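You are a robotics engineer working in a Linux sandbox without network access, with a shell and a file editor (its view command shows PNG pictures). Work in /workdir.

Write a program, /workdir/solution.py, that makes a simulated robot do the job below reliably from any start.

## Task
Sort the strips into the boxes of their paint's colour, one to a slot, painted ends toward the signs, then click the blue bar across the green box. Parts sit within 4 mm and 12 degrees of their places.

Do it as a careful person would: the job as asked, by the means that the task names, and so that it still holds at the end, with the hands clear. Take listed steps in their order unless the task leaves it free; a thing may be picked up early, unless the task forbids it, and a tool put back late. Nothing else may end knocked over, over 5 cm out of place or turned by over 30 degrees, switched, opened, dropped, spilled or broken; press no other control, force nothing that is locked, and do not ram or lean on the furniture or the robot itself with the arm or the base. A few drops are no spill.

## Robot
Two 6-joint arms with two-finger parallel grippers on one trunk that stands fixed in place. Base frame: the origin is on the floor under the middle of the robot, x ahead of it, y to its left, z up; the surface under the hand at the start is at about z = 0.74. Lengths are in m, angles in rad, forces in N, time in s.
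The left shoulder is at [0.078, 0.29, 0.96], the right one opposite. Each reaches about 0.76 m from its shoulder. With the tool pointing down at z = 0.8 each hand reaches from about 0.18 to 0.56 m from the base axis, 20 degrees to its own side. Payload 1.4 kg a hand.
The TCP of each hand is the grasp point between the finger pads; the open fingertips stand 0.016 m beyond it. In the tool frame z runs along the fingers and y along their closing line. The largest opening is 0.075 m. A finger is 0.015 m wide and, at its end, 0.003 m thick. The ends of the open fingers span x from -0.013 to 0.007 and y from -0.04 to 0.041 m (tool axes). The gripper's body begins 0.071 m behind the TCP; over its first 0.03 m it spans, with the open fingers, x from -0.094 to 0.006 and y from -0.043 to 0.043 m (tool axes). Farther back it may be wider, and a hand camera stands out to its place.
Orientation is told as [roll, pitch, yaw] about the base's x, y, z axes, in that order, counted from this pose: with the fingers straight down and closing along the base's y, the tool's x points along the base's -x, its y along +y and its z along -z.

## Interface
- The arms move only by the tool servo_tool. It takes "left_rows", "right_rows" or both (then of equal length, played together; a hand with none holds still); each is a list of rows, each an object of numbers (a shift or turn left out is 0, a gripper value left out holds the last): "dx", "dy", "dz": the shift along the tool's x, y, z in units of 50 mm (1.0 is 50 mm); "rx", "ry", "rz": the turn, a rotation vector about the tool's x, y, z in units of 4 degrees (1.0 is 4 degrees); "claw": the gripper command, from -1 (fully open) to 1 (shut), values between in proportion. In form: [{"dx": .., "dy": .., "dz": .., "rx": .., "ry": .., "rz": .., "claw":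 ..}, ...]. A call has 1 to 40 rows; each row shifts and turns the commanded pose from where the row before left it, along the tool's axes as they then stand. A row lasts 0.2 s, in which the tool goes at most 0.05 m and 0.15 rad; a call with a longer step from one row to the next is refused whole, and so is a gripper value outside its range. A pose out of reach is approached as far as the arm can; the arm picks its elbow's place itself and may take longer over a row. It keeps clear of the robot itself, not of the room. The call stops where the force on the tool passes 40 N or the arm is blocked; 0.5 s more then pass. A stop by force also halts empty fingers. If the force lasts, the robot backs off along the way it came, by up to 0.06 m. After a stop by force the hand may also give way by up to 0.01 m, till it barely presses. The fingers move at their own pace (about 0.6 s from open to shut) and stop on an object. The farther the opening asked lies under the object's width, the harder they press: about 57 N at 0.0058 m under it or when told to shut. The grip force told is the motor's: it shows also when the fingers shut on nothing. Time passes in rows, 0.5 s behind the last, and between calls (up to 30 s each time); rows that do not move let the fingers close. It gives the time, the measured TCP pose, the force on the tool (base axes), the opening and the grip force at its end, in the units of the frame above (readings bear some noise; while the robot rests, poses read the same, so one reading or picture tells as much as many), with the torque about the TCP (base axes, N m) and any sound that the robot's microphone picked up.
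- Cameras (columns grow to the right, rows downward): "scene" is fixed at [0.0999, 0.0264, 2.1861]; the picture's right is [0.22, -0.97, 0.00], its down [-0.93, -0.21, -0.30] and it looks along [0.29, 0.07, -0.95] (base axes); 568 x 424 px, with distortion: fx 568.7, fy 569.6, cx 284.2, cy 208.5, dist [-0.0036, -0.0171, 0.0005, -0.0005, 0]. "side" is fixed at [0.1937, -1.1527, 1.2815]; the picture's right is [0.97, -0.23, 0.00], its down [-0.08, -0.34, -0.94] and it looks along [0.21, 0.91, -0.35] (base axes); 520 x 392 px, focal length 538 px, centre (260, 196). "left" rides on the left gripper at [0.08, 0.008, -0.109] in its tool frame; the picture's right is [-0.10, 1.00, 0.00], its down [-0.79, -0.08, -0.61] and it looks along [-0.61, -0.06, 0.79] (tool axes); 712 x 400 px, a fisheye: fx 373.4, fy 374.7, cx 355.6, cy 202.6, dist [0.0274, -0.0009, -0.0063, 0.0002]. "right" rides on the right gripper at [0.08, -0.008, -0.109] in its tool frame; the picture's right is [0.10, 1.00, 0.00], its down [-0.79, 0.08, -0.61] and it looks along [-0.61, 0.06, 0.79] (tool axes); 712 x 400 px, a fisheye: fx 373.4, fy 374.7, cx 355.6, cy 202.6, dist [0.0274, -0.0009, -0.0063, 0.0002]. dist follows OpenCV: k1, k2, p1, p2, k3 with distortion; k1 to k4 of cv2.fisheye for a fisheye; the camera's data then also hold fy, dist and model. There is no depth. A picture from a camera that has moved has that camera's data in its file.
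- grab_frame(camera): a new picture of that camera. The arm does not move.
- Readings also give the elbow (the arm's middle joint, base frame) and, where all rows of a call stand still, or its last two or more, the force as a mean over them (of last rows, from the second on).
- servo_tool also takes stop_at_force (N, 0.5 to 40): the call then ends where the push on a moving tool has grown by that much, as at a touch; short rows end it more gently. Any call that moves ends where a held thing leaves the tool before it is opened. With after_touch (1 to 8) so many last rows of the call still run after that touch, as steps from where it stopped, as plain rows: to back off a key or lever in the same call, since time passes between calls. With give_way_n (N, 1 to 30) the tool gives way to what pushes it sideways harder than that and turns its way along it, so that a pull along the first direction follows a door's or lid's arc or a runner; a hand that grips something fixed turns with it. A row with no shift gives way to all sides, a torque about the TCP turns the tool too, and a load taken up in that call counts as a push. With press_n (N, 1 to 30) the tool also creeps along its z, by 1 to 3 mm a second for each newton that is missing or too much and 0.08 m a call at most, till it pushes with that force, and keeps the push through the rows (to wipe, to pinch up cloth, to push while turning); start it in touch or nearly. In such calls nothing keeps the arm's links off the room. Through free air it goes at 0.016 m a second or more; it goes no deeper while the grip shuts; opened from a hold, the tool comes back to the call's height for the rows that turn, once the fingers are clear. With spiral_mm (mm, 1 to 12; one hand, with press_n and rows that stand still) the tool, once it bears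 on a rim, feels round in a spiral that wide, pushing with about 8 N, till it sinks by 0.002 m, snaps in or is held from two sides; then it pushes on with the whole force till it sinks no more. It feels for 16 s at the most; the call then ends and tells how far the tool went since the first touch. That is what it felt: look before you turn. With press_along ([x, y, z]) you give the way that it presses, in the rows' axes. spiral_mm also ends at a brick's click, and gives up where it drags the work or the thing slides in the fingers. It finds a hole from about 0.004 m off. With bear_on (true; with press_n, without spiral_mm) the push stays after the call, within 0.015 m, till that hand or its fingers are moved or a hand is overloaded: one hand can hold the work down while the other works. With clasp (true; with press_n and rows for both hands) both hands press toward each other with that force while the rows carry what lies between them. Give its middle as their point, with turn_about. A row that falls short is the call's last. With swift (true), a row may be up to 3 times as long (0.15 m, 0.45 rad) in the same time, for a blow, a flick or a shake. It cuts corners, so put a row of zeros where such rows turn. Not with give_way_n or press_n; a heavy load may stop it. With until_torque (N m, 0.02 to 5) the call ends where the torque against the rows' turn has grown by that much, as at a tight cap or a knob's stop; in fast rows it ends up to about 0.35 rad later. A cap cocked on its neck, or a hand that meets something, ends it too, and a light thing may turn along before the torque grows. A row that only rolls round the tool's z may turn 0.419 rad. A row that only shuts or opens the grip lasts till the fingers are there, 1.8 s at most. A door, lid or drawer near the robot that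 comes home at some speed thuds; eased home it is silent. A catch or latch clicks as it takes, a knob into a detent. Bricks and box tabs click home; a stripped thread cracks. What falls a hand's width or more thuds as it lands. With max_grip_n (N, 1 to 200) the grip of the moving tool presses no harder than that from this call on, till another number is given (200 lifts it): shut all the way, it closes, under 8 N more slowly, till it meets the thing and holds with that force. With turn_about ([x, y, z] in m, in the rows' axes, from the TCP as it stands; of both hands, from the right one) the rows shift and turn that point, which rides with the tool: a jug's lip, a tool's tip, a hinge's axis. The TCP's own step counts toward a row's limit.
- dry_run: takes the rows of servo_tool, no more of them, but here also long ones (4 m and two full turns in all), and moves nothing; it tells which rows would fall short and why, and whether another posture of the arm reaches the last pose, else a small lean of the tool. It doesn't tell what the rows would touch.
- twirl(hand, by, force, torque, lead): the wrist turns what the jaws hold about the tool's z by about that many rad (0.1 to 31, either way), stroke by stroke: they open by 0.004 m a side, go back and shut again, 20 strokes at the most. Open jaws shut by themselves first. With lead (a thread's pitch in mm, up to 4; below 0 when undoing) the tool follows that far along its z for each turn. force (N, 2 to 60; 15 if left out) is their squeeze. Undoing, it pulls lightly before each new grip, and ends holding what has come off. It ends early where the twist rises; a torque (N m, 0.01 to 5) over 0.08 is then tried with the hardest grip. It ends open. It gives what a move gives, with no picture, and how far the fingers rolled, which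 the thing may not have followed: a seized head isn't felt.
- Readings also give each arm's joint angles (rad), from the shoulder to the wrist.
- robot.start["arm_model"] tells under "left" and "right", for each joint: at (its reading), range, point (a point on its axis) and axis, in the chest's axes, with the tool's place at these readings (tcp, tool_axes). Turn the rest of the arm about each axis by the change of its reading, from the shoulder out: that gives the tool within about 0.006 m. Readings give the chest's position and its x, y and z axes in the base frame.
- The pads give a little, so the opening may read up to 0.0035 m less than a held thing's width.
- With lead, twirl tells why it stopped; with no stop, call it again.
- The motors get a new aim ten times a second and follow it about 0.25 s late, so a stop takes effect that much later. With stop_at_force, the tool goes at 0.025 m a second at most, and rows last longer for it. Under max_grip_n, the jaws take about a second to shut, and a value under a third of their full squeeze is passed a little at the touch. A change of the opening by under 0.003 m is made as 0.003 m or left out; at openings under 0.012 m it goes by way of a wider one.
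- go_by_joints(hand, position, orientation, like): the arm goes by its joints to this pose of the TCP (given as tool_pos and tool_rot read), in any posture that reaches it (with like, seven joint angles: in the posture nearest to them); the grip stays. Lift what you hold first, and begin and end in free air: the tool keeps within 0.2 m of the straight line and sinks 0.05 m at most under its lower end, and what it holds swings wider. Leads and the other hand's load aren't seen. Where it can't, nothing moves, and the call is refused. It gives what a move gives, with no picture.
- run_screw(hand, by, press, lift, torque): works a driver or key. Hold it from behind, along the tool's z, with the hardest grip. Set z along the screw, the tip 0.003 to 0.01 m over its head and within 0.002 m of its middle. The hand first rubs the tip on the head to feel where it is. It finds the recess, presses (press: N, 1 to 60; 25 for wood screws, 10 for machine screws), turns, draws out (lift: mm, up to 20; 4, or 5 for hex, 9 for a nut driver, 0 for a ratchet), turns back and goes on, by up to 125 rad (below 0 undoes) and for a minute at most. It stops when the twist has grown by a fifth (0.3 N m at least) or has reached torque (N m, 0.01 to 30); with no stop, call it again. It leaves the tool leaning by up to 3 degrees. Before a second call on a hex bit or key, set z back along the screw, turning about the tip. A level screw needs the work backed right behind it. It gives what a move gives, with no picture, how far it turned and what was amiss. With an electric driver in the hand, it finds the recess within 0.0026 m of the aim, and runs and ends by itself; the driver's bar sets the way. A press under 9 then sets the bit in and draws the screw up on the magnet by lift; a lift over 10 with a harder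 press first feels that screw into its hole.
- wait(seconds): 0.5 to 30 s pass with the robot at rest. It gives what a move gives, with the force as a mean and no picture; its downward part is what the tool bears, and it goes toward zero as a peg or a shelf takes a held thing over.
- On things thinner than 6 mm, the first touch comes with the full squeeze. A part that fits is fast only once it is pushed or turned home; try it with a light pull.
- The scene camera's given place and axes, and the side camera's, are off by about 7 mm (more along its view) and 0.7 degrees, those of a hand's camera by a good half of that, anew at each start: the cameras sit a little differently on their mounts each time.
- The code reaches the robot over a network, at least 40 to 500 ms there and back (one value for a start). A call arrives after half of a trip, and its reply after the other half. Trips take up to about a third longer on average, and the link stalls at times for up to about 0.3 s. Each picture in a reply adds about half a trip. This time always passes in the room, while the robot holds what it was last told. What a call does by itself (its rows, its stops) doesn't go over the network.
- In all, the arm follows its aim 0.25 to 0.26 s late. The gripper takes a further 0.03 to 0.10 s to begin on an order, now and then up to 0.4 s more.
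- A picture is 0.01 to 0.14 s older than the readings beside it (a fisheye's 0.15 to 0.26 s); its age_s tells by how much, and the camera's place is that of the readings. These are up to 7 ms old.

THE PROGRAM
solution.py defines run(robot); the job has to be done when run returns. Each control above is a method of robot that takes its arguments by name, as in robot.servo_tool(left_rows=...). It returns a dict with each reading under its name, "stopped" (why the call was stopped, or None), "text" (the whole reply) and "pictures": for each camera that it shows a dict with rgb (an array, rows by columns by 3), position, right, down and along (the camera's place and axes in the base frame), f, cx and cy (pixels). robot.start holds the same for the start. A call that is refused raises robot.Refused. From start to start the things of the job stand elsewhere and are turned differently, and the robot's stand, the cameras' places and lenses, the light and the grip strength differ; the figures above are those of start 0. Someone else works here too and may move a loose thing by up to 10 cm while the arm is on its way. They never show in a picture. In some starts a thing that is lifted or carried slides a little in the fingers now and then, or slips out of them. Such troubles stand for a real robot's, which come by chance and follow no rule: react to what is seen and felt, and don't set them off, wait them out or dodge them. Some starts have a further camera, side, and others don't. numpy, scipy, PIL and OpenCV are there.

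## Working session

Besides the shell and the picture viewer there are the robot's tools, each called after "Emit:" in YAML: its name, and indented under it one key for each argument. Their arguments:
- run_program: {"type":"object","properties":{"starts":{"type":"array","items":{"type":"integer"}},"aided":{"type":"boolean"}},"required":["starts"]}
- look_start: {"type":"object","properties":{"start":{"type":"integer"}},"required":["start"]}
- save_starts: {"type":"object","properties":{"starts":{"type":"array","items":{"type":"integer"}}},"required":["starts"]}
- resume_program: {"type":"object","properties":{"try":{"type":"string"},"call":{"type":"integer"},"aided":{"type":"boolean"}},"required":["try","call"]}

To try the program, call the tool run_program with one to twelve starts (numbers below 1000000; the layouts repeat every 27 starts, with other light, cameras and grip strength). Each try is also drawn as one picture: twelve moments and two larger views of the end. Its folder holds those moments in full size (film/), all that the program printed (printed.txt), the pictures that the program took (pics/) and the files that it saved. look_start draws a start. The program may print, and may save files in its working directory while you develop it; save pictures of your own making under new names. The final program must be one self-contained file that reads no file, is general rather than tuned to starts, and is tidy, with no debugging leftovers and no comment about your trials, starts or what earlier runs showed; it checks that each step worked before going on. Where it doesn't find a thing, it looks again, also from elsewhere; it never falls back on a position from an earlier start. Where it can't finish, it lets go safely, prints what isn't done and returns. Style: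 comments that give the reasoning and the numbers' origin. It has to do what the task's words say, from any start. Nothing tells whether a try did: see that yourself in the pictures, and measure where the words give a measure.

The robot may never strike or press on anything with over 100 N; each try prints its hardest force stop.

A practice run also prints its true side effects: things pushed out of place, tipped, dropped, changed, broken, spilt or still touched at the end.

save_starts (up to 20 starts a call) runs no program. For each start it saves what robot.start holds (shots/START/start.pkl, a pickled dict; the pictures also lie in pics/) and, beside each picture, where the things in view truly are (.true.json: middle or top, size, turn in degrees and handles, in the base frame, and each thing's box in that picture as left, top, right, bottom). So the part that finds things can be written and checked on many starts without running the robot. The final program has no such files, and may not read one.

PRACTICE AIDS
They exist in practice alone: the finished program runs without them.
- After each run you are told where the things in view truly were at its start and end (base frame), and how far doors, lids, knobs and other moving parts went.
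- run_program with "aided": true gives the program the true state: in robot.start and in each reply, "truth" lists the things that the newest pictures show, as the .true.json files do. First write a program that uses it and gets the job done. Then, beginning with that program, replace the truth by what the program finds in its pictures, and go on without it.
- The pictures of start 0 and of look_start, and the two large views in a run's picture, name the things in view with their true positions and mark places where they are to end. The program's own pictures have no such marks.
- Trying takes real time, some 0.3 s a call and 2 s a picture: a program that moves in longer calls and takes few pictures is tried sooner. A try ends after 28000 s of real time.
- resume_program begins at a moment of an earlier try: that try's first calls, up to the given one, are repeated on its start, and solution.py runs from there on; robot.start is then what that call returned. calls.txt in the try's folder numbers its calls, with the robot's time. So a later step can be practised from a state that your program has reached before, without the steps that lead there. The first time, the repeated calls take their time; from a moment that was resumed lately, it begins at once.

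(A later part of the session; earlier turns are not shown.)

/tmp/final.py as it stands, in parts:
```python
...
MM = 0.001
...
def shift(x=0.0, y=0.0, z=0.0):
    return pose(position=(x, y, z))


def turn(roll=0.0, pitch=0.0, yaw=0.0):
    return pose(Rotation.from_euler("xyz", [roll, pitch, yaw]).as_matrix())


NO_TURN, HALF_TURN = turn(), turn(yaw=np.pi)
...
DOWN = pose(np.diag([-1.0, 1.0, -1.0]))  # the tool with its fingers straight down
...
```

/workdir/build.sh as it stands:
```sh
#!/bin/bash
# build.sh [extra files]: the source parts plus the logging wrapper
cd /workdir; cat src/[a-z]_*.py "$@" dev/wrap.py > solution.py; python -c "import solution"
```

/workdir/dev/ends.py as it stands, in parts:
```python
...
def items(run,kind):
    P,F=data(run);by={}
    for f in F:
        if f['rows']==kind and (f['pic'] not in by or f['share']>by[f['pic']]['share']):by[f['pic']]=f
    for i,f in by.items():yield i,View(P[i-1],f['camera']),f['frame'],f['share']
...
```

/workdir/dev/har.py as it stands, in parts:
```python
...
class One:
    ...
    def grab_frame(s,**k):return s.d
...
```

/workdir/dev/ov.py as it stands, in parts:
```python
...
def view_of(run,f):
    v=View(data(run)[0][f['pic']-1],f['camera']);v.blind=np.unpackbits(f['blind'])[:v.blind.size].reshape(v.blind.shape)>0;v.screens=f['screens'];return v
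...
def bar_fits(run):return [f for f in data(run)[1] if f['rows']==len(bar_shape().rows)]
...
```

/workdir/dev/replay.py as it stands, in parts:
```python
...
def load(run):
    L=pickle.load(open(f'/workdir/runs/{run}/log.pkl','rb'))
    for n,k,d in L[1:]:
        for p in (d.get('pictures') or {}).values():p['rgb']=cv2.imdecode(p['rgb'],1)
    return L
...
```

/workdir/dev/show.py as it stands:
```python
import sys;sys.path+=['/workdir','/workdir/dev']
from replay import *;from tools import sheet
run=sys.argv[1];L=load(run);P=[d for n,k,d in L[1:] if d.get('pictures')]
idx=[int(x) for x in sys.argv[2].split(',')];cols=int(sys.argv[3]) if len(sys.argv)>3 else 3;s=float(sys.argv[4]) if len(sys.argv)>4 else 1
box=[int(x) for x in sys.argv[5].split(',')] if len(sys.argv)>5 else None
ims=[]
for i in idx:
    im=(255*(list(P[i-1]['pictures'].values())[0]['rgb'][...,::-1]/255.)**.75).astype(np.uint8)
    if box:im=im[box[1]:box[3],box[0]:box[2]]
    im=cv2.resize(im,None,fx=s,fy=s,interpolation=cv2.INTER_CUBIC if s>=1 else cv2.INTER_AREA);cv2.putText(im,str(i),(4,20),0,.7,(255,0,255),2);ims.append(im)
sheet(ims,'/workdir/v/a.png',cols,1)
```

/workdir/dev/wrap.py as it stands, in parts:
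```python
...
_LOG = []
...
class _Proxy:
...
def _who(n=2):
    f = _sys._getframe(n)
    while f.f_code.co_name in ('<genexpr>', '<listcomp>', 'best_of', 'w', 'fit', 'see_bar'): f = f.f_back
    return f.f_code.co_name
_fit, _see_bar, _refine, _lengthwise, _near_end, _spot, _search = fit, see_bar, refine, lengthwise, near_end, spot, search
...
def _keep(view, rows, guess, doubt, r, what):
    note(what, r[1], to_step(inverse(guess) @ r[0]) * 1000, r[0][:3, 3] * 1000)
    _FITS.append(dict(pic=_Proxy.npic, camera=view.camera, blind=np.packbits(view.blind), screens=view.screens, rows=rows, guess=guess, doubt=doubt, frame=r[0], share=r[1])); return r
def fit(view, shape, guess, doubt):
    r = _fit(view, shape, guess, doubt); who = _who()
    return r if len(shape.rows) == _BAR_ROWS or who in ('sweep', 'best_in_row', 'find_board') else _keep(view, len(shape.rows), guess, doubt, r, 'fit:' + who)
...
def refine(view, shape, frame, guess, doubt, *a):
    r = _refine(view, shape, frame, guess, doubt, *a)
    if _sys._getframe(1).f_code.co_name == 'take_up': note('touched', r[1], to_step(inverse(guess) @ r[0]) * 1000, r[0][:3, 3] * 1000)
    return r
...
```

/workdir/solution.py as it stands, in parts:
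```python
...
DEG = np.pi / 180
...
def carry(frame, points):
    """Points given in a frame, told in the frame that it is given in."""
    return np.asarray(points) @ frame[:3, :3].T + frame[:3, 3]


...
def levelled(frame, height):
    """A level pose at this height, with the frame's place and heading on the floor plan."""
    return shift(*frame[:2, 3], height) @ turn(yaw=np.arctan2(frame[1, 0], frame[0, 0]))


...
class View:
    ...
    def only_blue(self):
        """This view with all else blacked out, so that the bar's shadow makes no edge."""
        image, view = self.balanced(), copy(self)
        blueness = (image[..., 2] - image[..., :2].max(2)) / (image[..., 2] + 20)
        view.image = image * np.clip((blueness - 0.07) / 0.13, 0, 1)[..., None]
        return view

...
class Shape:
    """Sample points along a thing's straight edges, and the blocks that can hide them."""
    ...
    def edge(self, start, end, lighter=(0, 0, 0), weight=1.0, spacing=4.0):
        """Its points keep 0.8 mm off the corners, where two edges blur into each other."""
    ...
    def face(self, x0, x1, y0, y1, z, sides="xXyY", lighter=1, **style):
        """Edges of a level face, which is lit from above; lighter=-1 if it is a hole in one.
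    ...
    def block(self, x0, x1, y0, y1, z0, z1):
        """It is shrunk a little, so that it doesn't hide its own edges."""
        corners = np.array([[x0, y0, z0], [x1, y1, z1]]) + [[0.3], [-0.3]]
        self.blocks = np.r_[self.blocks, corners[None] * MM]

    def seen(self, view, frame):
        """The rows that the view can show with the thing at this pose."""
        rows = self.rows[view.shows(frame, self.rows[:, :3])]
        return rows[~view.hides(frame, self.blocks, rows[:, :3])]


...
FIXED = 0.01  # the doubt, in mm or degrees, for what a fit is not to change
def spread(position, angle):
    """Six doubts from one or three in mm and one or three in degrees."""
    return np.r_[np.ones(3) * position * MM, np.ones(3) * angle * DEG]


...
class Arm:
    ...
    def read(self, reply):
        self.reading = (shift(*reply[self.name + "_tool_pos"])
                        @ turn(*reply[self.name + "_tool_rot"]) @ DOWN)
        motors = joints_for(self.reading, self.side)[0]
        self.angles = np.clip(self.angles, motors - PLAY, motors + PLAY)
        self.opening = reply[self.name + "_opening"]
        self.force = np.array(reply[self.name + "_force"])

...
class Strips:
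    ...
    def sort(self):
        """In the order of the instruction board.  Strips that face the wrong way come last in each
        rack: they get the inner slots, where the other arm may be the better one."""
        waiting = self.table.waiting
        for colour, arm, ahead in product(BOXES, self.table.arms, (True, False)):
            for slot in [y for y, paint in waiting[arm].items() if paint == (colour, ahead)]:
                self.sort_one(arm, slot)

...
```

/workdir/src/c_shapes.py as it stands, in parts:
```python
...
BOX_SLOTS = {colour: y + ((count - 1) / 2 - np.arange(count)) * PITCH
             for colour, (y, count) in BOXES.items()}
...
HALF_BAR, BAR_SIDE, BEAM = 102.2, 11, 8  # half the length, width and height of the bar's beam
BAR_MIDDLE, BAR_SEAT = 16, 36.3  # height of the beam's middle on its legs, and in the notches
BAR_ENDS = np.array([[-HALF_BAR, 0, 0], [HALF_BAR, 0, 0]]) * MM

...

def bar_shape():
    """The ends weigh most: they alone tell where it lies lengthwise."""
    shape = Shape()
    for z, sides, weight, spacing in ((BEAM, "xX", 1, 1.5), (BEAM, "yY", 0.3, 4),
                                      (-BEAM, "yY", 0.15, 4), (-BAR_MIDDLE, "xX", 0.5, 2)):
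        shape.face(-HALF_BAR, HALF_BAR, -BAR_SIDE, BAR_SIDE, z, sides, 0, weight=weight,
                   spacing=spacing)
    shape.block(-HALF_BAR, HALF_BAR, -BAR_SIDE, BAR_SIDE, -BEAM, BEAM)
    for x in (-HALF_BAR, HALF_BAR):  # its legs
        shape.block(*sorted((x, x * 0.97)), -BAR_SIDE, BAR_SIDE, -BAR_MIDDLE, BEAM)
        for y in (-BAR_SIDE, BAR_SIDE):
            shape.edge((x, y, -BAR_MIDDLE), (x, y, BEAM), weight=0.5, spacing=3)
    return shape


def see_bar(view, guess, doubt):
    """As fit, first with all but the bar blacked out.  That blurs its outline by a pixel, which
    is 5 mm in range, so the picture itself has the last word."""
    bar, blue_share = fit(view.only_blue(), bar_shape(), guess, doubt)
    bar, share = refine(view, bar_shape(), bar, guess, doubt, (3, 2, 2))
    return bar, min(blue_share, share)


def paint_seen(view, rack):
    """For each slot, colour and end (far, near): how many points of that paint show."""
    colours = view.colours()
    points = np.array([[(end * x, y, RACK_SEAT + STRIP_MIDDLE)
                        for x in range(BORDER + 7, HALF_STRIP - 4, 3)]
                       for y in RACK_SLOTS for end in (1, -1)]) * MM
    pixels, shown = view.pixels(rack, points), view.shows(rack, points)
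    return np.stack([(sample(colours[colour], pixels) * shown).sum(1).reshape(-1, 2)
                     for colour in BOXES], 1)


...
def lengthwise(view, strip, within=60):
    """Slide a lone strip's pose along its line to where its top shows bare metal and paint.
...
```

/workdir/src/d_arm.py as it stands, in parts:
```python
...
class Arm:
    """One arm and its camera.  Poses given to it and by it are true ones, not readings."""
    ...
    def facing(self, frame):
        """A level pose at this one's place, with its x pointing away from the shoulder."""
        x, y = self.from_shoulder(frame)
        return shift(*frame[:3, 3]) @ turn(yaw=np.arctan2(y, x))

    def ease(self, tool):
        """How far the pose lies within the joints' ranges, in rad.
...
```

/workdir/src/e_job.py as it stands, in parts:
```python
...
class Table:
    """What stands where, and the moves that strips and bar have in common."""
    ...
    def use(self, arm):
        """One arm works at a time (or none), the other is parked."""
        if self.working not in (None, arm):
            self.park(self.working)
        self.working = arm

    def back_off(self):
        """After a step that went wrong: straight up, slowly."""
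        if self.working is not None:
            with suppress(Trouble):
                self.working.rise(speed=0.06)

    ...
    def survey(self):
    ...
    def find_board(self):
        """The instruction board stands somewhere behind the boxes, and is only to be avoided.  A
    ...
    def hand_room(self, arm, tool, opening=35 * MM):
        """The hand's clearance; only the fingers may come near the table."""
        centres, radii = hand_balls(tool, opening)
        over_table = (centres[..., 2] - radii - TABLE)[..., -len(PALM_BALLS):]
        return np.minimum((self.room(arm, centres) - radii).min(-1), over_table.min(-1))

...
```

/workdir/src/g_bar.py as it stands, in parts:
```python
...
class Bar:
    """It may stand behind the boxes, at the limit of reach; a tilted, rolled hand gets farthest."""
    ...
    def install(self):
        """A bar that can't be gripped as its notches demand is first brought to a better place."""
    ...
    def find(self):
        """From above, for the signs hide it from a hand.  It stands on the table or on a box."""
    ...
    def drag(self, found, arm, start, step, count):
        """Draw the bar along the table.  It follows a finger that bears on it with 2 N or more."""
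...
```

```bash
cd /workdir; sed -n '/^\[16[0-9] /,$p' runs/028_start414/notes.txt | grep -E 'bar:find|> drag|> fetch|TROUBLE|STOP|> lay' | tr -s ' ' | cut -c1-130; python dev/t35.py 028_start414 175 176 | cut -c1-130;  python dev/t35.py 028_start414 184 185 | cut -c1-130; python dev/t35.py 028_start414 197 198 | cut -c1-130
```

```text
[163 812] TROUBLE see_lying it is not where it was
[164 821] bar:find 0.61 [ -1.24 -0.66 -0.01 -0. 0. -14.6 ] [750.75 426.81 755.99]
[164 821] > fetch left [750.75 426.81 755.99] [-32.2 10.11 11.23]
[167 836] TROUBLE reach_for a thing lies out of reach
[168 844] bar:find 0.55 [-3.32 -0.07 -0.01 -0. 0. -6.63] [756.42 427.71 755.99]
[169 849] bar:find 0.03 [ 0.62 -6.46 0. -0. 0. 53.92] [752.08 510.96 756. ]
[170 854] bar:find 0.49 [ 3.59 -13.25 0.03 -0. -0.01 1.26] [756.8 429.95 756.03]
[171 858] bar:find 0.51 [ 0.4 13.73 0.05 -0. -0.01 -9.18] [757.3 429.96 756.05]
[172 863] bar:find 0.11 [-2.59 -6.57 0. 0. -0. 15.85] [741.15 337.68 756. ]
[173 869] bar:find 0.57 [-3.31 -0.17 -0.01 -0. 0. -6.71] [756.52 427.72 755.99]
[173 869] > drag [756.52 427.72 755.99] left [751.45 348.4 775.71] [-0.01 -0.02 0. ] 4
[176 894] bar:find 0.59 [-1.21 -0.24 -0.01 -0. 0. -9.42] [756.37 426.83 755.99]
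[176 894] > drag [756.37 426.83 755.99] left [751.52 347.9 776.16] [-0.01 -0.02 0. ] 4
[179 919] bar:find 0.61 [ -2.07 0.22 -0.01 -0. 0. -11.3 ] [755.99 425.92 755.99]
[179 919] > drag [755.99 425.92 755.99] left [751.42 347.79 776.5 ] [-0.01 -0.02 0. ] 4
[182 943] bar:find 0.61 [ -0.62 0.33 -0.01 -0. 0. -10.55] [755.73 424.35 755.99]
[182 943] > drag [755.73 424.35 755.99] left [750.92 341.47 775.86] [-0.01 -0.02 0. ] 4
[185 972] bar:find 0.72 [ 1.5 1.48 -0.01 -0. 0. -1.89] [733.42 357.39 755.99]
[185 972] > fetch left [733.42 357.39 755.99] [-27.95 -8.94 11.03]
[188 986] TROUBLE see_lying it is not where it was
[189 993] bar:find 0.64 [-1.84 1.65 -0.01 -0. 0. -0.12] [742.35 357.16 755.99]
[189 993] > fetch left [742.35 357.16 755.99] [-40.56 8.65 10.68]
[194 1019] TROUBLE see_lying it is not where it was
[195 1027] bar:find 0.68 [-0.11 0.46 -0.01 -0. 0. 10.59] [752.55 358.86 755.99]
[195 1027] > drag [752.55 358.86 755.99] left [747.85 277.39 777.3 ] [-0.01 0.02 -0. ] 6
[198 1052] bar:find 0.62 [ 0.04 0.39 -0.01 -0. 0. 10.9 ] [752.61 359.01 755.99]
[198 1052] > drag [752.61 359.01 755.99] left [747.61 288.36 773.49] [-0.01 0.02 -0. ] 6
[201 1080] bar:find 0.55 [ 1.26 0.71 -0.01 -0. 0. 10.01] [752.2 360.21 755.99]
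[201 1080] > drag [752.2 360.21 755.99] left [747.78 279.55 777.63] [-0.01 0.02 -0. ] 6
[204 1104] bar:find 0.56 [ 1.31 0.76 -0. -0. 0. 10.4 ] [752.15 360.25 756. ]
[204 1104] > drag [752.15 360.25 756. ] left [747.54 289.64 773.93] [-0.01 0.02 -0. ] 6
[207 1143] bar:find 0.65 [ 1.51 1.01 -0.01 -0. 0. 0.86] [742.89 375.43 755.99]
[207 1143] > drag [742.89 375.43 755.99] left [738.16 301.11 776.87] [-0.01 -0.02 0. ] 6
[210 1177] bar:find 0.88 [-3.22 1.89 0. -0. 0. -1.1 ] [715.11 289.78 756. ]
[210 1177] > fetch left [715.11 289.78 756. ] [-30.38 -6.82 10.5 ]
[215 1203] STOP stopped in row 2 (left hand): the force on the tool passed its limit at 40 N (the readings are from after the stop
[215 1203] TROUBLE play the left arm was stopped
[216 1225] bar:find 0.86 [ 0.87 -0.16 -0. 0. -0. 12.16] [357.19 -69.13 756. ]
[219 1243] > lay left 0.0
pic 175
5 tip [765.1 352.5 765.6] aim [761.8 349.7 761. ] F [-4.6  0.6  2. ] q [ 0.06  1.33  0.53  0.45 -0.39 -1.71]
2 tip [768.7 352.4 765.2] aim [761.6 349.5 755.2] F [2.4 0.7 2.8] q [ 0.06  1.34  0.55  0.4  -0.38 -1.71]
4 tip [766.8 351.7 763.2] aim [748.5 348.8 740.3] F [-5.1  0.5  4. ] q [ 0.06  1.34  0.54  0.43 -0.38 -1.71]
4 tip [761.4 334.9 764.8] aim [744.9 330.6 747.4] F [5.8 1.6 2.9] q [ 0.03  1.28  0.65  0.35 -0.36 -1.69]
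4 tip [738.3 314.7 745.2] aim [738.1 312.2 747.5] F [ 5.   0.2 -1.5] q [-0.    1.24  0.77  0.35 -0.33 -1.65]
2 tip [737.7 318.  744.6] aim [734.1 313.4 743. ] F [ 4.1  0.2 -2.6] q [ 0.    1.24  0.77  0.35 -0.33 -1.65]
2 tip [737.1 317.8 758.3] aim [731.7 313.3 757.7] F [ 0.  -0.2 -2.2] q [ 0.    1.21  0.78  0.38 -0.34 -1.65]
2 tip [745.3 315.9 835.3] aim [733.8 313.4 832.7] F [ 0.7  0.6 -1.2] q [ 0.    1.09  0.71  0.53 -0.33 -1.65]
21 tip [239.5 456.9 957.6] aim [236.1 456.1 961.2] F [1.9 1.1 0.5] q [ 0.55  0.01  1.6   1.49  0.05 -0.6 ]
pic 176
pic 184
5 tip [764.4 353.4 765.6] aim [763.2 350.  762.3] F [ 1.5 -0.5  0.4] q [-0.    1.34  0.5   0.51 -0.12 -1.76]
2 tip [769.5 352.9 765. ] aim [762.9 350.1 756.3] F [-0.9  0.7  4.4] q [-0.    1.36  0.46  0.5  -0.13 -1.75]
4 tip [768.1 352.7 765.2] aim [752.9 348.9 748.6] F [6.1 0.8 2.2] q [-0.    1.35  0.5   0.47 -0.13 -1.75]
4 tip [760.  335.4 765. ] aim [746.  329.1 748.9] F [5.4 1.7 3.1] q [-0.04  1.3   0.6   0.43 -0.08 -1.73]
4 tip [753.5 318.  765.1] aim [739.2 310.6 749. ] F [4.7 0.8 2.2] q [-0.07  1.25  0.69  0.38 -0.07 -1.71]
4 tip [746.8 298.3 765.3] aim [732.6 292.1 749.1] F [0.7 2.  1.6] q [-0.11  1.22  0.76  0.33 -0.03 -1.68]
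4 tip [741.4 279.4 764.8] aim [725.9 273.6 749.3] F [4.6 0.3 2.2] q [-0.14  1.2   0.8   0.32 -0.01 -1.65]
2 tip [745.7 281.  770.9] aim [739.2 278.5 763.5] F [-6.6  1.4  1.4] q [-0.14  1.2   0.78  0.32 -0.   -1.65]
2 tip [747.8 281.3 787.7] aim [742.8 278.8 787.4] F [ 1.6 -0.9 -1.2] q [-0.14  1.18  0.77  0.35 -0.   -1.65]
2 tip [750.8 281.2 836.1] aim [745.9 278.8 834.7] F [ 1.7  0.3 -0.9] q [-0.14  1.09  0.76  0.43 -0.   -1.65]
21 tip [243.7 461.6 960.5] aim [238.2 458.  963. ] F [-0.8 -0.4 -1.1] q [ 0.55  0.03  1.57  1.49  0.05 -0.6 ]
pic 185
pic 197
4 tip [760.8 283.  767.9] aim [758.2 281.4 764.2] F [-6.7  0.4  1.2] q [-0.1   1.34  0.45  0.5  -0.13 -1.22]
2 tip [767.8 285.3 766.5] aim [759.4 282.9 759.7] F [ 3.1 -0.6  0.9] q [-0.09  1.36  0.43  0.46 -0.14 -1.22]
4 tip [761.7 285.2 765.5] aim [746.  282.7 750. ] F [ 6.5 -0.8  2.2] q [-0.09  1.34  0.47  0.47 -0.14 -1.22]
4 tip [752.6 300.8 765.7] aim [739.7 299.9 753.4] F [ 5.3 -0.6  2.2] q [-0.06  1.27  0.61  0.4  -0.17 -1.25]
4 tip [730.7 319.3 753.1] aim [729.6 317.1 753.5] F [ 5.6  0.  -2.3] q [-0.03  1.21  0.74  0.38 -0.19 -1.26]
2 tip [728.9 316.6 752.9] aim [728.9 315.5 753.7] F [ 5.3 -0.2 -2.4] q [-0.04  1.21  0.75  0.38 -0.19 -1.26]
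2 tip [730.2 319.  773.7] aim [727.4 315.5 772.1] F [ 1.6 -0.4 -0.9] q [-0.03  1.16  0.77  0.39 -0.19 -1.26]
2 tip [734.8 316.5 837.6] aim [729.2 315.5 833.9] F [ 0.5  0.3 -0.5] q [-0.04  1.05  0.74  0.49 -0.19 -1.26]
20 tip [242.1 460.8 960.3] aim [238.2 457.9 960.6] F [ 0.8 -0.3  0.3] q [ 0.55  0.02  1.58  1.48  0.05 -0.6 ]
pic 198
```

```bash
cd /workdir; cat > dev/t_res.py <<'E'


def resumed(robot):
    start = dict(robot.wait(seconds=0.5))
    for name, side in (("left", 1), ("right", -1)):
        p = start[name + "_tool_pos"]
        if p[2] < 0.9:
            M = (turn(*start[name + "_tool_rot"]) @ DOWN)[:3, :3]
            d = M.T @ [0, 0, 0.4]
            robot.servo_tool(**{name + "_rows": [dict(dx=d[0], dy=d[1], dz=d[2])] * 4})
        robot.go_by_joints(hand=name, position=[0.25, 0.46 * side, 0.98], orientation=[0, 0, 0], like=[-0.6 , 0.047, 0.0, 1.78, 1.307, 1.585, -0.574])
    start = dict(robot.wait(seconds=0.5))
    start["pictures"] = {n: robot.grab_frame(camera=n)["pictures"][n] for n in ("left", "right")}
    robot.start = start
    _LOG[0] = ("start", {}, start); del _LOG[1:]; _Proxy.npic = 0
    table = Table(robot)
    for arm in table.arms:
        arm.aim = shift(0.25, 0.46 * arm.side, 0.98) @ DOWN
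    table.waiting = {arm: {} for arm in table.arms}
    global RACK_SEEN
    RACK_SEEN = 0.8
    table.survey()
    table.placed = [y for slots in BOX_SLOTS.values() for y in slots]
    return table


def run(robot):
    table = resumed(robot)
    Bar(table).install()
    table.use(None)
E
cat > dev/t_drag2.py <<'E'


def run(robot):
    table = resumed(robot)
    job = Bar(table); table.find_board(); arm = table.arms[0]
    bearing = Arm.bearing
    bar = job.find(); y0 = bar[1, 3]
    grid = list(product(range(-30, 31, 15), range(8, 66, 3), range(-105, 106, 15)))
    for lean, spin in ((62, 105), (62, 90), (62, 60), (53, 45), (62, -60), (62, -90), (53, 90), (53, -45)):
        for force in (3.5, 7):
            bar = job.find()
            if bar[1, 0] < 0: bar = bar @ HALF_TURN
            best = None
            for aside in (0, 15, -15, 30, -30):
                tool = arm.facing(bar @ shift(-0.06, 0, BEAM * MM)) @ job.pokes[grid.index((aside, lean, spin))]
                e = arm.ease(tool); room = table.hand_room(arm, tool, 0)
                if e > -0.03 and room > 0.004: best = tool; break
            if best is None: print(lean, spin, 'no'); break
            step = bar[:3, 0] * 0.015 * (-1 if bar[1, 3] > y0 - 0.01 else 1)
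            Arm.bearing = lambda s, f: bearing(s, force)
            try: job.drag(bar, arm, best, step, 2)
            except Trouble as t: print(t); table.back_off()
            new = job.find()
            print(lean, spin, aside, force, 'step', np.round(2 * step[:2] * 1000), 'moved', np.round((new - bar)[:2, 3] * 1000), 'at', np.round(new[:2, 3] * 1000))
    table.use(None)
E
./build.sh dev/t_res.py dev/t_drag2.py; sed -n 615,622p runs/028_start414/calls.txt
```

```text
615 858.5 s grab_frame
616 863.3 s servo_tool
617 863.4 s grab_frame
618 869.0 s servo_tool
619 869.1 s grab_frame
620 877.3 s servo_tool
621 877.4 s grab_frame
622 879.2 s servo_tool
```

Emit:
resume_program:
  try: "028_start414"
  call: 619
  aided: true

```text
start 414: the program ran to its end; ended at 1354 s after 282 calls; force stops 0; side effects: none; picture: runs/032_start414/film.png
truly, at the start (base frame, m): yellow-tipped strip middle [0.525, 0.527, 0.766], turned -109.0 degrees; green-tipped strip middle [0.518, 0.506, 0.766], turned -109.0 degrees; green-tipped strip middle [0.511, 0.486, 0.766], turned 71.0 degrees; yellow-tipped strip middle [0.504, 0.465, 0.766], turned -109.0 degrees; green-tipped strip middle [0.496, 0.444, 0.766], turned -109.0 degrees; yellow-tipped strip middle [0.489, 0.423, 0.766], turned 71.0 degrees; yellow-tipped strip middle [0.482, 0.402, 0.766], turned -109.0 degrees; green-tipped strip middle [0.475, 0.382, 0.766], turned -109.0 degrees; green-tipped strip middle [0.485, -0.224, 0.766], turned -67.0 degrees; red-tipped strip middle [0.493, -0.244, 0.766], turned 113.0 degrees; green-tipped strip middle [0.502, -0.264, 0.766], turned -67.0 degrees; green-tipped strip middle [0.511, -0.284, 0.766], turned -67.0 degrees; red-tipped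 strip middle [0.519, -0.305, 0.766], turned -67.0 degrees; red-tipped strip middle [0.528, -0.325, 0.766], turned -67.0 degrees; green-tipped strip middle [0.537, -0.345, 0.766], turned 113.0 degrees; red-tipped strip middle [0.545, -0.365, 0.766], turned -67.0 degrees
truly, at the end (base frame, m): yellow-tipped strip middle [0.511, 0.286, 0.766], turned -90.0 degrees; green-tipped strip middle [0.51, 0.167, 0.766], turned -90.0 degrees; green-tipped strip middle [0.509, 0.101, 0.766], turned -90.0 degrees; yellow-tipped strip middle [0.51, 0.264, 0.766], turned -90.0 degrees; green-tipped strip middle [0.509, 0.145, 0.766], turned -90.0 degrees; yellow-tipped strip middle [0.511, 0.22, 0.766], turned -90.0 degrees; yellow-tipped strip middle [0.511, 0.242, 0.766], turned -90.0 degrees; green-tipped strip middle [0.511, 0.123, 0.766], turned -90.0 degrees; green-tipped strip middle [0.51, 0.013, 0.766], turned -90.0 degrees; red-tipped strip middle [0.509, -0.04, 0.766], turned -90.0 degrees; green-tipped strip middle [0.509, 0.035, 0.766], turned -90.0 degrees; green-tipped strip middle [0.509, 0.057, 0.766], turned -90.0 degrees; red-tipped strip middle [0.51, -0.106, 0.766], turned -90.0 degrees; red-tipped strip middle [0.51, -0.084, 0.766], turned -90.0 degrees; green-tipped strip middle [0.509, 0.079, 0.766], turned -90.0 degrees; red-tipped strip middle [0.51, -0.062, 0.766], turned -90.0 degrees
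62 105 0 3.5 step [  3. -30.] moved [  2. -14.] at [756. 417.]
62 105 0 7 step [-3. 30.] moved [-1.  5.] at [755. 422.]
62 90 0 3.5 step [  3. -30.] moved [ 0. -2.] at [755. 420.]
62 90 0 7 step [-3. 30.] moved [-1.  6.] at [754. 425.]
it is not where it was
62 60 0 3.5 step [  3. -30.] moved [0. 0.] at [754. 426.]
62 60 0 7 step [  3. -30.] moved [ 1. -6.] at [755. 419.]
53 45 0 3.5 step [-3. 30.] moved [0. 0.] at [755. 419.]
53 45 0 7 step [-3. 30.] moved [-0.  0.] at [754. 419.]
62 -60 0 3.5 step [-3. 30.] moved [0. 5.] at [755. 425.]
62 -60 0 7 step [  3. -30.] moved [  1. -12.] at [756. 413.]
62 -90 0 3.5 step [-3. 30.] moved [-1.  4.] at [756. 417.]
62 -90 0 7 step [-3. 30.] moved [-1.  5.] at [755. 421.]
53 90 0 3.5 step [-3. 30.] moved [-1.  7.] at [755. 428.]
53 90 0 7 step [  3. -30.] moved [ 1. -4.] at [756. 425.]
53 -45 0 3.5 step [  3. -30.] moved [-0. -0.] at [756. 425.]
53 -45 0 7 step [  3. -30.] moved [ 0. -0.] at [756. 424.]
```

```bash
cd /workdir; for d in runs/02[4-7]_*; do n=${d##*start}; echo -n "$n L$((n%27)): "; awk '/seated/{l=NR} {a[NR]=$0} END{for(i=l;i<=NR;i++) if(a[i]~/spot/){print a[i];exit}}' $d/notes.txt | tr -s ' ' | cut -d' ' -f4-9 | tr '\n' ' '; echo; done | paste - - ; python dev/t35.py 032_start414 21 23 | cut -c1-130 | head -24
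```

```text
298 L1: [786. 380. 740.] 40.0 0.75 	301 L4: [675. 173. 740.] 100.0 0.67 
308 L11: [639. 296. 740.] 46.0 0.86 	313 L16: [732. 299. 740.] 52.0 0.79 
299 L2: 	300 L3: [690. 215. 740.] 88.0 0.79 
302 L5: [723. 482. 740.] 118.0 0.56 	303 L6: [735. 320. 740.] 38.0 0.8 
304 L7: [795. 359. 740.] 0.0 0.66 	307 L10: [699. -16. 740.] 90.0 0.73 
315 L18: [783. 215. 740.] 12.0 0.69 	316 L19: [663. 29. 740.] 98.0 0.72 
305 L8: [651. 503. 740.] 84.0 0.69 	306 L9: [651. 461. 740.] 92.0 0.7 
309 L12: [594. 584. 740.] 20.0 0.47 	310 L13: [732. 422. 740.] 140.0 0.59 
311 L14: [783. 425. 740.] 0.0 0.74 	312 L15: [735. 209. 740.] 60.0 0.73 
326 L2: [729. 365. 740.] 114.0 0.55 	297 L0: [693. 305. 740.] 42.0 0.77 
314 L17: [651. 263. 740.] 90.0 0.68 	317 L20: [735. 212. 740.] 114.0 0.62 
318 L21: [813. 398. 740.] 18.0 0.78 	319 L22: [741. 305. 740.] 52.0 0.62 
320 L23: [750. 167. 740.] 90.0 0.73 	321 L24: [708. 257. 740.] 22.0 0.83 
322 L25: [768. 350. 740.] 34.0 0.63 	323 L26: [702. 368. 740.] 54.0 0.83 
pic 21
25 tip [759.7 368.  787.3] aim [762.5 368.9 788.8] F [-4.5  0.4  2.7] q [-0.05  1.23  0.98 -0.2   0.12 -1.79]
pic 22
4 tip [760.9 373.8 777.7] aim [762.8 375.  776.7] F [-4.2 -0.3  1.4] q [-0.04  1.26  0.95 -0.2   0.12 -1.8 ]
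pic 23
```

```bash
cd /workdir; cat > dev/t_drag2.py <<'E'


def run(robot):
    table = Table(robot); table.survey()
    job = Bar(table); table.find_board(); arm = table.arms[0]
    bearing = Arm.bearing
    bar = job.find(); y0 = bar[1, 3]
    grid = list(product(range(-30, 31, 15), range(8, 66, 3), range(-105, 106, 15)))
    for lean, spin in ((26, 0), (35, 0), (41, 0), (35, 45), (35, 90), (44, 30), (44, 45), (44, 60), (44, 90), (44, -60), (44, -90), (50, 45), (50, 60), (50, 90), (56, 60), (56, 90), (62, 90)):
        for force in (3.5,):
            if bar[1, 0] < 0: bar = bar @ HALF_TURN
            best = None
            for aside in (0, 15, -15, 30, -30):
                tool = arm.facing(bar @ shift(0, 0, BEAM * MM)) @ job.pokes[grid.index((aside, lean, spin))]
                e = arm.ease(tool); room = table.hand_room(arm, tool, 0)
                if e > -0.03 and room > 0.004: best = tool; break
            if best is None: print(lean, spin, 'no'); break
            step = bar[:3, 0] * 0.02 * (-1 if bar[1, 3] > y0 - 0.01 else 1)
            Arm.bearing = lambda s, f: bearing(s, force)
            try: job.drag(bar, arm, best, step, 2)
            except Trouble as t: print(t); table.back_off()
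            new = job.find()
            print(lean, spin, aside, force, 'step', np.round(2 * step[:2] * 1000), 'moved', np.round((new - bar)[:2, 3] * 1000), 'at', np.round(new[:2, 3] * 1000))
            bar = new
    table.use(None)
E
./build.sh dev/t_drag2.py
```

```text
(no output)
```

Emit:
run_program:
  starts: [306]
  aided: true

```text
start 306: the program ran to its end; ended at 478 s after 263 calls; force stops 0; side effects: none; picture: runs/033_start306/film.png
truly, at the start (base frame, m): yellow-tipped strip middle [0.525, 0.527, 0.766], turned -109.0 degrees; green-tipped strip middle [0.518, 0.506, 0.766], turned -109.0 degrees; green-tipped strip middle [0.511, 0.485, 0.766], turned 71.0 degrees; yellow-tipped strip middle [0.504, 0.465, 0.766], turned -109.0 degrees; green-tipped strip middle [0.497, 0.444, 0.766], turned -109.0 degrees; yellow-tipped strip middle [0.489, 0.423, 0.766], turned 71.0 degrees; yellow-tipped strip middle [0.482, 0.402, 0.766], turned -109.0 degrees; green-tipped strip middle [0.475, 0.381, 0.766], turned -109.0 degrees; green-tipped strip middle [0.485, -0.224, 0.766], turned -67.0 degrees; red-tipped strip middle [0.493, -0.244, 0.766], turned 113.0 degrees; green-tipped strip middle [0.502, -0.264, 0.766], turned -67.0 degrees; green-tipped strip middle [0.511, -0.285, 0.766], turned -67.0 degrees; red-tipped strip middle [0.519, -0.305, 0.766], turned -67.0 degrees; red-tipped strip middle [0.528, -0.325, 0.766], turned -67.0 degrees; green-tipped strip middle [0.537, -0.345, 0.766], turned 113.0 degrees; red-tipped strip middle [0.545, -0.366, 0.766], turned -67.0 degrees
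truly, at the end (base frame, m): yellow-tipped strip middle [0.525, 0.527, 0.766], turned -109.0 degrees; green-tipped strip middle [0.518, 0.506, 0.766], turned -109.0 degrees; green-tipped strip middle [0.511, 0.485, 0.766], turned 71.0 degrees; yellow-tipped strip middle [0.504, 0.465, 0.766], turned -109.0 degrees; green-tipped strip middle [0.497, 0.444, 0.766], turned -109.0 degrees; yellow-tipped strip middle [0.489, 0.423, 0.766], turned 71.0 degrees; yellow-tipped strip middle [0.482, 0.402, 0.766], turned -109.0 degrees; green-tipped strip middle [0.475, 0.381, 0.766], turned -109.0 degrees; green-tipped strip middle [0.485, -0.224, 0.766], turned -67.0 degrees; red-tipped strip middle [0.493, -0.244, 0.766], turned 113.0 degrees; green-tipped strip middle [0.502, -0.264, 0.766], turned -67.0 degrees; green-tipped strip middle [0.511, -0.285, 0.766], turned -67.0 degrees; red-tipped strip middle [0.519, -0.305, 0.766], turned -67.0 degrees; red-tipped strip middle [0.528, -0.325, 0.766], turned -67.0 degrees; green-tipped strip middle [0.537, -0.345, 0.766], turned 113.0 degrees; red-tipped strip middle [0.545, -0.366, 0.766], turned -67.0 degrees
26 0 no
35 0 0 3.5 step [  1. -40.] moved [  1. -31.] at [651. 433.]
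41 0 0 3.5 step [-1. 40.] moved [ 2. 34.] at [653. 467.]
35 45 0 3.5 step [  1. -40.] moved [ -2. -33.] at [651. 433.]
35 90 0 3.5 step [-1. 40.] moved [ 4. 34.] at [655. 467.]
44 30 0 3.5 step [  1. -40.] moved [ -0. -33.] at [655. 434.]
44 45 0 3.5 step [-1. 40.] moved [ 3. 35.] at [658. 469.]
44 60 0 3.5 step [  1. -40.] moved [  1. -32.] at [659. 437.]
44 90 0 3.5 step [-1. 40.] moved [ 2. 35.] at [660. 473.]
44 -60 0 3.5 step [  1. -40.] moved [  3. -34.] at [663. 439.]
44 -90 0 3.5 step [-1. 40.] moved [ 2. 32.] at [666. 471.]
50 45 0 3.5 step [  1. -40.] moved [ 0. -0.] at [666. 471.]
50 60 0 3.5 step [  1. -40.] moved [-0. -4.] at [666. 467.]
50 90 0 3.5 step [  1. -40.] moved [-1. -6.] at [665. 461.]
56 60 0 3.5 step [  1. -40.] moved [ -2. -29.] at [663. 432.]
56 90 15 3.5 step [-1. 40.] moved [ 1. 33.] at [665. 465.]
62 90 15 3.5 step [  1. -40.] moved [ -2. -18.] at [663. 446.]
```

```bash
cd /workdir; cat dev/ov.py dev/replay.py | head -60; python - <<'E'
import pickle,glob
for f in sorted(glob.glob('/workdir/runs/0[2-3]*/fits.pkl'))[::6]:
    F=pickle.load(open(f,'rb'));print(f,len(F),list(F[-1].keys()) if F else '', sorted({x['rows'] for x in F})[:6])
L=pickle.load(open('/workdir/dev/lying.pkl','rb'));print(len(L),type(L[0]),[type(x) for x in L[0]] if not isinstance(L[0],dict) else L[0].keys())
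E
grep -l lying.pkl dev/*.py
```

```text
"""overlays of logged fits"""
import sys;sys.path+=['/workdir','/workdir/dev']
from replay import *;from tools import sheet
from solution import *
_C={}
def data(run):
    if run not in _C:
        L=load(run);_C[run]=([list(d['pictures'].values())[0] for n,k,d in L[1:] if d.get('pictures')],pickle.load(open(f'/workdir/runs/{run}/fits.pkl','rb')))
    return _C[run]
def view_of(run,f):
    v=View(data(run)[0][f['pic']-1],f['camera']);v.blind=np.unpackbits(f['blind'])[:v.blind.size].reshape(v.blind.shape)>0;v.screens=f['screens'];return v
def draw(v,items,box=None,s=2,label='',img=None):
    im=(255*(np.clip(v.rgb if img is None else img,0,255)[...,::-1]/255.)**.75).astype(np.uint8);box=box or (0,0,im.shape[1],im.shape[0])
    im=cv2.resize(im[box[1]:box[3],box[0]:box[2]],None,fx=s,fy=s,interpolation=cv2.INTER_CUBIC)
    for shape,frame,col in items:
        for p in v.pixels(frame,shape.seen(v,frame)[:,:3]):
            q=((p-box[:2]+.5)*s-.5);cv2.circle(im,(int(round(q[0])),int(round(q[1]))),1,col,-1)
    cv2.putText(im,label,(4,18),0,.6,(255,0,255),2);return im
def bar_fits(run):return [f for f in data(run)[1] if f['rows']==len(bar_shape().rows)]
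if __name__=='__main__':
    run=sys.argv[1];idx=[int(x) for x in sys.argv[2].split(',')];box=tuple(int(x) for x in sys.argv[4].split(',')) if len(sys.argv)>4 else None
    ims=[draw(view_of(run,f),[(bar_shape(),f['frame'],(0,255,255))],box,float(sys.argv[5]) if len(sys.argv)>5 else 2,f"{f['pic']} {f['share']:.2f}") for f in bar_fits(run) if f['pic'] in idx]
    sheet(ims,'/workdir/v/a.png',int(sys.argv[3]),1)
"""replay.py RUN: feeds a logged try to solution.py's _run"""
import pickle,sys,cv2,numpy as np
sys.path.insert(0,'/workdir')
def load(run):
    L=pickle.load(open(f'/workdir/runs/{run}/log.pkl','rb'))
    for n,k,d in L[1:]:
        for p in (d.get('pictures') or {}).values():p['rgb']=cv2.imdecode(p['rgb'],1)
    return L
class Fake:
    class Refused(Exception):pass
    def __init__(s,L):s.L=L;s.i=0;s.start=L[0][2]
    def __getattr__(s,n):
        def f(**k):
            s.i+=1
            assert s.L[s.i][0]==n,(s.i,n,s.L[s.i][0]);return s.L[s.i][2]
        return f
/workdir/runs/021_start10/fits.pkl 159 ['pic', 'camera', 'blind', 'screens', 'rows', 'guess', 'doubt', 'frame', 'share'] [288, 294, 1148, 3025]
/workdir/runs/023_start23/fits.pkl 126 ['pic', 'camera', 'blind', 'screens', 'rows', 'guess', 'doubt', 'frame', 'share'] [294, 1062, 1148, 3025]
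/workdir/runs/025_start300/fits.pkl 498 ['pic', 'camera', 'blind', 'screens', 'rows', 'guess', 'doubt', 'frame', 'share'] [86, 98, 288, 294, 546, 632]
/workdir/runs/025_start316/fits.pkl 388 ['pic', 'camera', 'blind', 'screens', 'rows', 'guess', 'doubt', 'frame', 'share'] [86, 98, 288, 294, 546, 632]
/workdir/runs/026_start312/fits.pkl 419 ['pic', 'camera', 'blind', 'screens', 'rows', 'guess', 'doubt', 'frame', 'share'] [86, 98, 288, 294, 546, 632]
/workdir/runs/027_start319/fits.pkl 425 ['pic', 'camera', 'blind', 'screens', 'rows', 'guess', 'doubt', 'frame', 'share'] [86, 98, 288, 294, 546, 632]
/workdir/runs/028_start414/fits.pkl 354 ['pic', 'camera', 'blind', 'screens', 'rows', 'guess', 'doubt', 'frame', 'share'] [86, 98, 288, 294, 546, 632]
/workdir/runs/032_start414/fits.pkl 134 ['pic', 'camera', 'blind', 'screens', 'rows', 'guess', 'doubt', 'frame', 'share'] [288, 294, 3025]
326 <class 'tuple'> [<class 'str'>, <class 'dict'>, <class 'dict'>]
dev/t38.py
dev/t39.py
dev/t40.py
```

```bash
cd /workdir; cp -r src old/src_029; python - <<'E'
import re
p='src/c_shapes.py';s=open(p).read()
old=s[s.index('def bar_shape():'):s.index('def paint_seen')]
new='''def bar_shape(tipped=0):
    """The bar, tipped over by so many degrees, in the frame that it would have standing there.
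    The ends weigh most: they alone tell where it lies lengthwise."""
    shape = Shape()
    for z, sides, weight, spacing in ((BEAM, "xX", 1, 1.5), (BEAM, "yY", 0.3, 4),
                                      (-BEAM, "yY", 0.15, 4), (-BAR_MIDDLE, "xX", 0.5, 2)):
        shape.face(-HALF_BAR, HALF_BAR, -BAR_SIDE, BAR_SIDE, z, sides, 0, weight=weight,
                   spacing=spacing)
    shape.block(-HALF_BAR, HALF_BAR, -BAR_SIDE, BAR_SIDE, -BEAM, BEAM)
    for x in (-HALF_BAR, HALF_BAR):  # its legs
        shape.block(*sorted((x, x * 0.97)), -BAR_SIDE, BAR_SIDE, -BAR_MIDDLE, BEAM)
        for y in (-BAR_SIDE, BAR_SIDE):
            shape.edge((x, y, -BAR_MIDDLE), (x, y, BEAM), weight=0.5, spacing=3)
    lying = shift(z=(BAR_HEIGHTS[tipped] - BAR_MIDDLE) * MM) @ turn(tipped * DEG)
    shape.rows[:, :3] = carry(lying, shape.rows[:, :3])
    shape.rows[:, 3:6] = shape.rows[:, 3:6] @ lying[:3, :3].T
    shape.blocks = np.sort(carry(lying, shape.blocks), axis=1)
    return shape


def see_bar(view, guess, doubt, tipped=0):
    """As fit, first with all but the bar blacked out.  That blurs its outline by a pixel, which
    is 5 mm in range, so the picture itself has the last word."""
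    shape = bar_shape(tipped)
    bar, blue_share = fit(view.only_blue(), shape, guess, doubt)
    bar, share = refine(view, shape, bar, guess, doubt, (3, 2, 2))
    return bar, min(blue_share, share)


'''
s=s.replace(old,new)
s=s.replace('''BAR_ENDS = np''','''BAR_HEIGHTS = {0: BAR_MIDDLE, 90: BAR_SIDE, -90: BAR_SIDE, 180: BEAM}  # that height when tipped
BAR_ENDS = np''')
open(p,'w').write(s)
p='dev/wrap.py';s=open(p).read()
s=s.replace('''def see_bar(view, guess, doubt):
    return _keep(view, _BAR_ROWS, guess, doubt, _see_bar(view, guess, doubt), 'bar:' + _who())''','''def see_bar(view, guess, doubt, tipped=0):
    return _keep(view, _BAR_ROWS, guess, doubt, _see_bar(view, guess, doubt, tipped), 'bar:' + _who() + (' t%d' % tipped if tipped else ''))''')
open(p,'w').write(s)
E
cat src/[a-z]_*.py > solution.py
cat > dev/t49.py <<'E'
import sys;sys.path+=['/workdir','/workdir/dev']
from ov import *
import time
doubt=spread([3,5,2],[FIXED,.6,2])
run='029_start414';seen=set()
for f in bar_fits(run):
    if f['pic'] in seen or not(48<=f['pic']<=135):continue
    v=view_of(run,f)
    if not v.fisheye:
        d=spread([5,5,.1],[FIXED,FIXED,3]);g=f['guess']
    elif f['screens']:
        d=2*doubt;g=levelled(f['guess'],.756) if f['guess'][2,3]<.77 else f['guess']
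    else:continue
    seen.add(f['pic']);t=time.time()
    R={k:see_bar(v,g,d,k) for k in BAR_HEIGHTS}
    print(f['pic'],'hand' if v.fisheye else 'scene',' '.join(f'{k}:{r[1]:.2f}({r[0][2,3]*1000:.0f})' for k,r in R.items()),'best',max(R,key=lambda k:R[k][1]),round(time.time()-t,2))
E
python dev/t49.py
```

```text
48 scene 0:0.64(756) 90:0.71(756) -90:0.73(756) 180:0.79(756) best 180 0.23
49 hand 0:0.97(755) 90:0.71(749) -90:0.57(755) 180:0.70(762) best 0 0.22
50 hand 0:0.99(755) 90:0.45(742) -90:0.43(757) 180:0.80(763) best 0 0.22
51 scene 0:0.78(756) 90:0.74(756) -90:0.76(756) 180:0.88(756) best 180 0.22
52 hand 0:0.71(753) 90:0.36(757) -90:0.89(753) 180:0.71(754) best -90 0.22
53 hand 0:0.29(755) 90:0.48(757) -90:0.89(752) 180:0.74(755) best -90 0.2
54 scene 0:0.75(756) 90:0.74(756) -90:0.82(756) 180:0.86(756) best 180 0.22
55 hand 0:0.66(751) 90:0.31(756) -90:0.83(753) 180:0.73(749) best -90 0.2
56 hand 0:0.51(754) 90:0.60(753) -90:0.81(757) 180:0.74(762) best -90 0.21
57 scene 0:0.66(756) 90:0.68(756) -90:0.69(756) 180:0.80(756) best 180 0.21
58 hand 0:0.62(751) 90:0.66(759) -90:0.77(757) 180:0.65(760) best -90 0.25
59 hand 0:0.63(750) 90:0.69(756) -90:0.81(757) 180:0.61(750) best -90 0.25
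60 scene 0:0.66(756) 90:0.72(756) -90:0.70(756) 180:0.79(756) best 180 0.22
61 hand 0:0.65(752) 90:0.73(757) -90:0.80(757) 180:0.51(758) best -90 0.24
62 hand 0:0.60(747) 90:0.63(757) -90:0.87(757) 180:0.51(757) best -90 0.26
63 hand 0:0.47(751) 90:0.67(752) -90:0.78(753) 180:0.42(753) best -90 0.24
64 hand 0:0.46(752) 90:0.67(751) -90:0.74(752) 180:0.41(752) best -90 0.25
65 hand 0:0.45(750) 90:0.69(751) -90:0.73(752) 180:0.41(751) best -90 0.24
66 hand 0:0.44(751) 90:0.67(751) -90:0.72(751) 180:0.43(752) best -90 0.26
67 hand 0:0.47(753) 90:0.68(752) -90:0.75(753) 180:0.43(753) best -90 0.24
68 scene 0:0.52(756) 90:0.63(756) -90:0.81(756) 180:0.70(756) best -90 0.22
73 scene 0:0.55(756) 90:0.64(756) -90:0.81(756) 180:0.70(756) best -90 0.21
74 hand 0:0.75(750) 90:0.71(747) -90:0.58(747) 180:0.72(757) best 0 0.23
75 hand 0:0.66(750) 90:0.67(746) -90:0.66(749) 180:0.73(755) best 180 0.25
76 hand 0:0.72(751) 90:0.57(748) -90:0.60(753) 180:0.78(755) best 180 0.24
77 hand 0:0.59(753) 90:0.47(749) -90:0.57(751) 180:0.76(753) best 180 0.26
78 hand 0:0.72(750) 90:0.52(755) -90:0.57(755) 180:0.79(754) best 180 0.24
79 hand 0:0.58(752) 90:0.48(754) -90:0.55(752) 180:0.75(752) best 180 0.25
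80 hand 0:0.62(751) 90:0.56(745) -90:0.58(750) 180:0.80(753) best 180 0.24
82 scene 0:0.79(756) 90:0.68(756) -90:0.67(756) 180:0.67(756) best 0 0.21
83 hand 0:0.78(757) 90:0.33(761) -90:0.56(756) 180:0.94(761) best 180 0.23
84 hand 0:0.85(756) 90:0.46(757) -90:0.79(760) 180:0.90(763) best 180 0.23
85 hand 0:0.71(756) 90:0.33(756) -90:0.74(758) 180:0.72(762) best -90 0.24
86 hand 0:0.77(757) 90:0.58(753) -90:0.73(761) 180:0.80(764) best 180 0.25
87 hand 0:0.81(755) 90:0.59(752) -90:0.68(757) 180:0.68(766) best 0 0.25
98 scene 0:0.95(786) 90:0.85(786) -90:0.74(786) 180:0.99(786) best 180 0.22
99 hand 0:0.97(783) 90:0.59(791) -90:0.68(787) 180:0.94(791) best 0 0.22
100 hand 0:0.93(783) 90:0.44(789) -90:0.65(783) 180:0.89(790) best 0 0.21
101 hand 0:0.93(784) 90:0.65(785) -90:0.74(788) 180:0.90(784) best 0 0.22
102 hand 0:0.94(784) 90:0.46(785) -90:0.63(784) 180:0.79(784) best 0 0.21
103 hand 0:0.94(783) 90:0.53(788) -90:0.62(784) 180:0.93(783) best 0 0.22
105 scene 0:0.55(756) 90:0.64(756) -90:0.61(756) 180:0.72(756) best 180 0.22
106 hand 0:0.71(753) 90:0.42(759) -90:0.73(757) 180:0.90(760) best 180 0.25
107 hand 0:0.71(754) 90:0.45(749) -90:0.64(757) 180:0.77(761) best 180 0.26
108 hand 0:0.77(753) 90:0.53(754) -90:0.71(758) 180:0.71(761) best 0 0.25
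117 scene 0:0.97(786) 90:0.84(786) -90:0.72(786) 180:0.98(786) best 180 0.23
118 hand 0:0.88(783) 90:0.69(786) -90:0.64(791) 180:0.94(791) best 180 0.22
119 hand 0:0.90(782) 90:0.57(782) -90:0.55(783) 180:0.76(788) best 0 0.22
121 scene 0:0.78(756) 90:0.70(756) -90:0.66(756) 180:0.74(756) best 0 0.22
122 hand 0:0.85(757) 90:0.46(757) -90:0.80(757) 180:0.82(762) best 0 0.24
123 hand 0:0.72(754) 90:0.59(751) -90:0.68(760) 180:0.76(761) best 180 0.26
124 hand 0:0.74(755) 90:0.61(751) -90:0.70(759) 180:0.76(761) best 180 0.25
125 hand 0:0.69(755) 90:0.63(751) -90:0.73(759) 180:0.81(761) best 180 0.26
126 hand 0:0.68(754) 90:0.64(751) -90:0.64(756) 180:0.82(761) best 180 0.26
135 scene 0:0.95(786) 90:0.84(786) -90:0.69(786) 180:0.94(786) best 0 0.21
```

```bash
cd /workdir; python dev/show.py 029_start414 83,85,87,95,106,108 3 2 240,0,480,330
```

```text
(no output)
```

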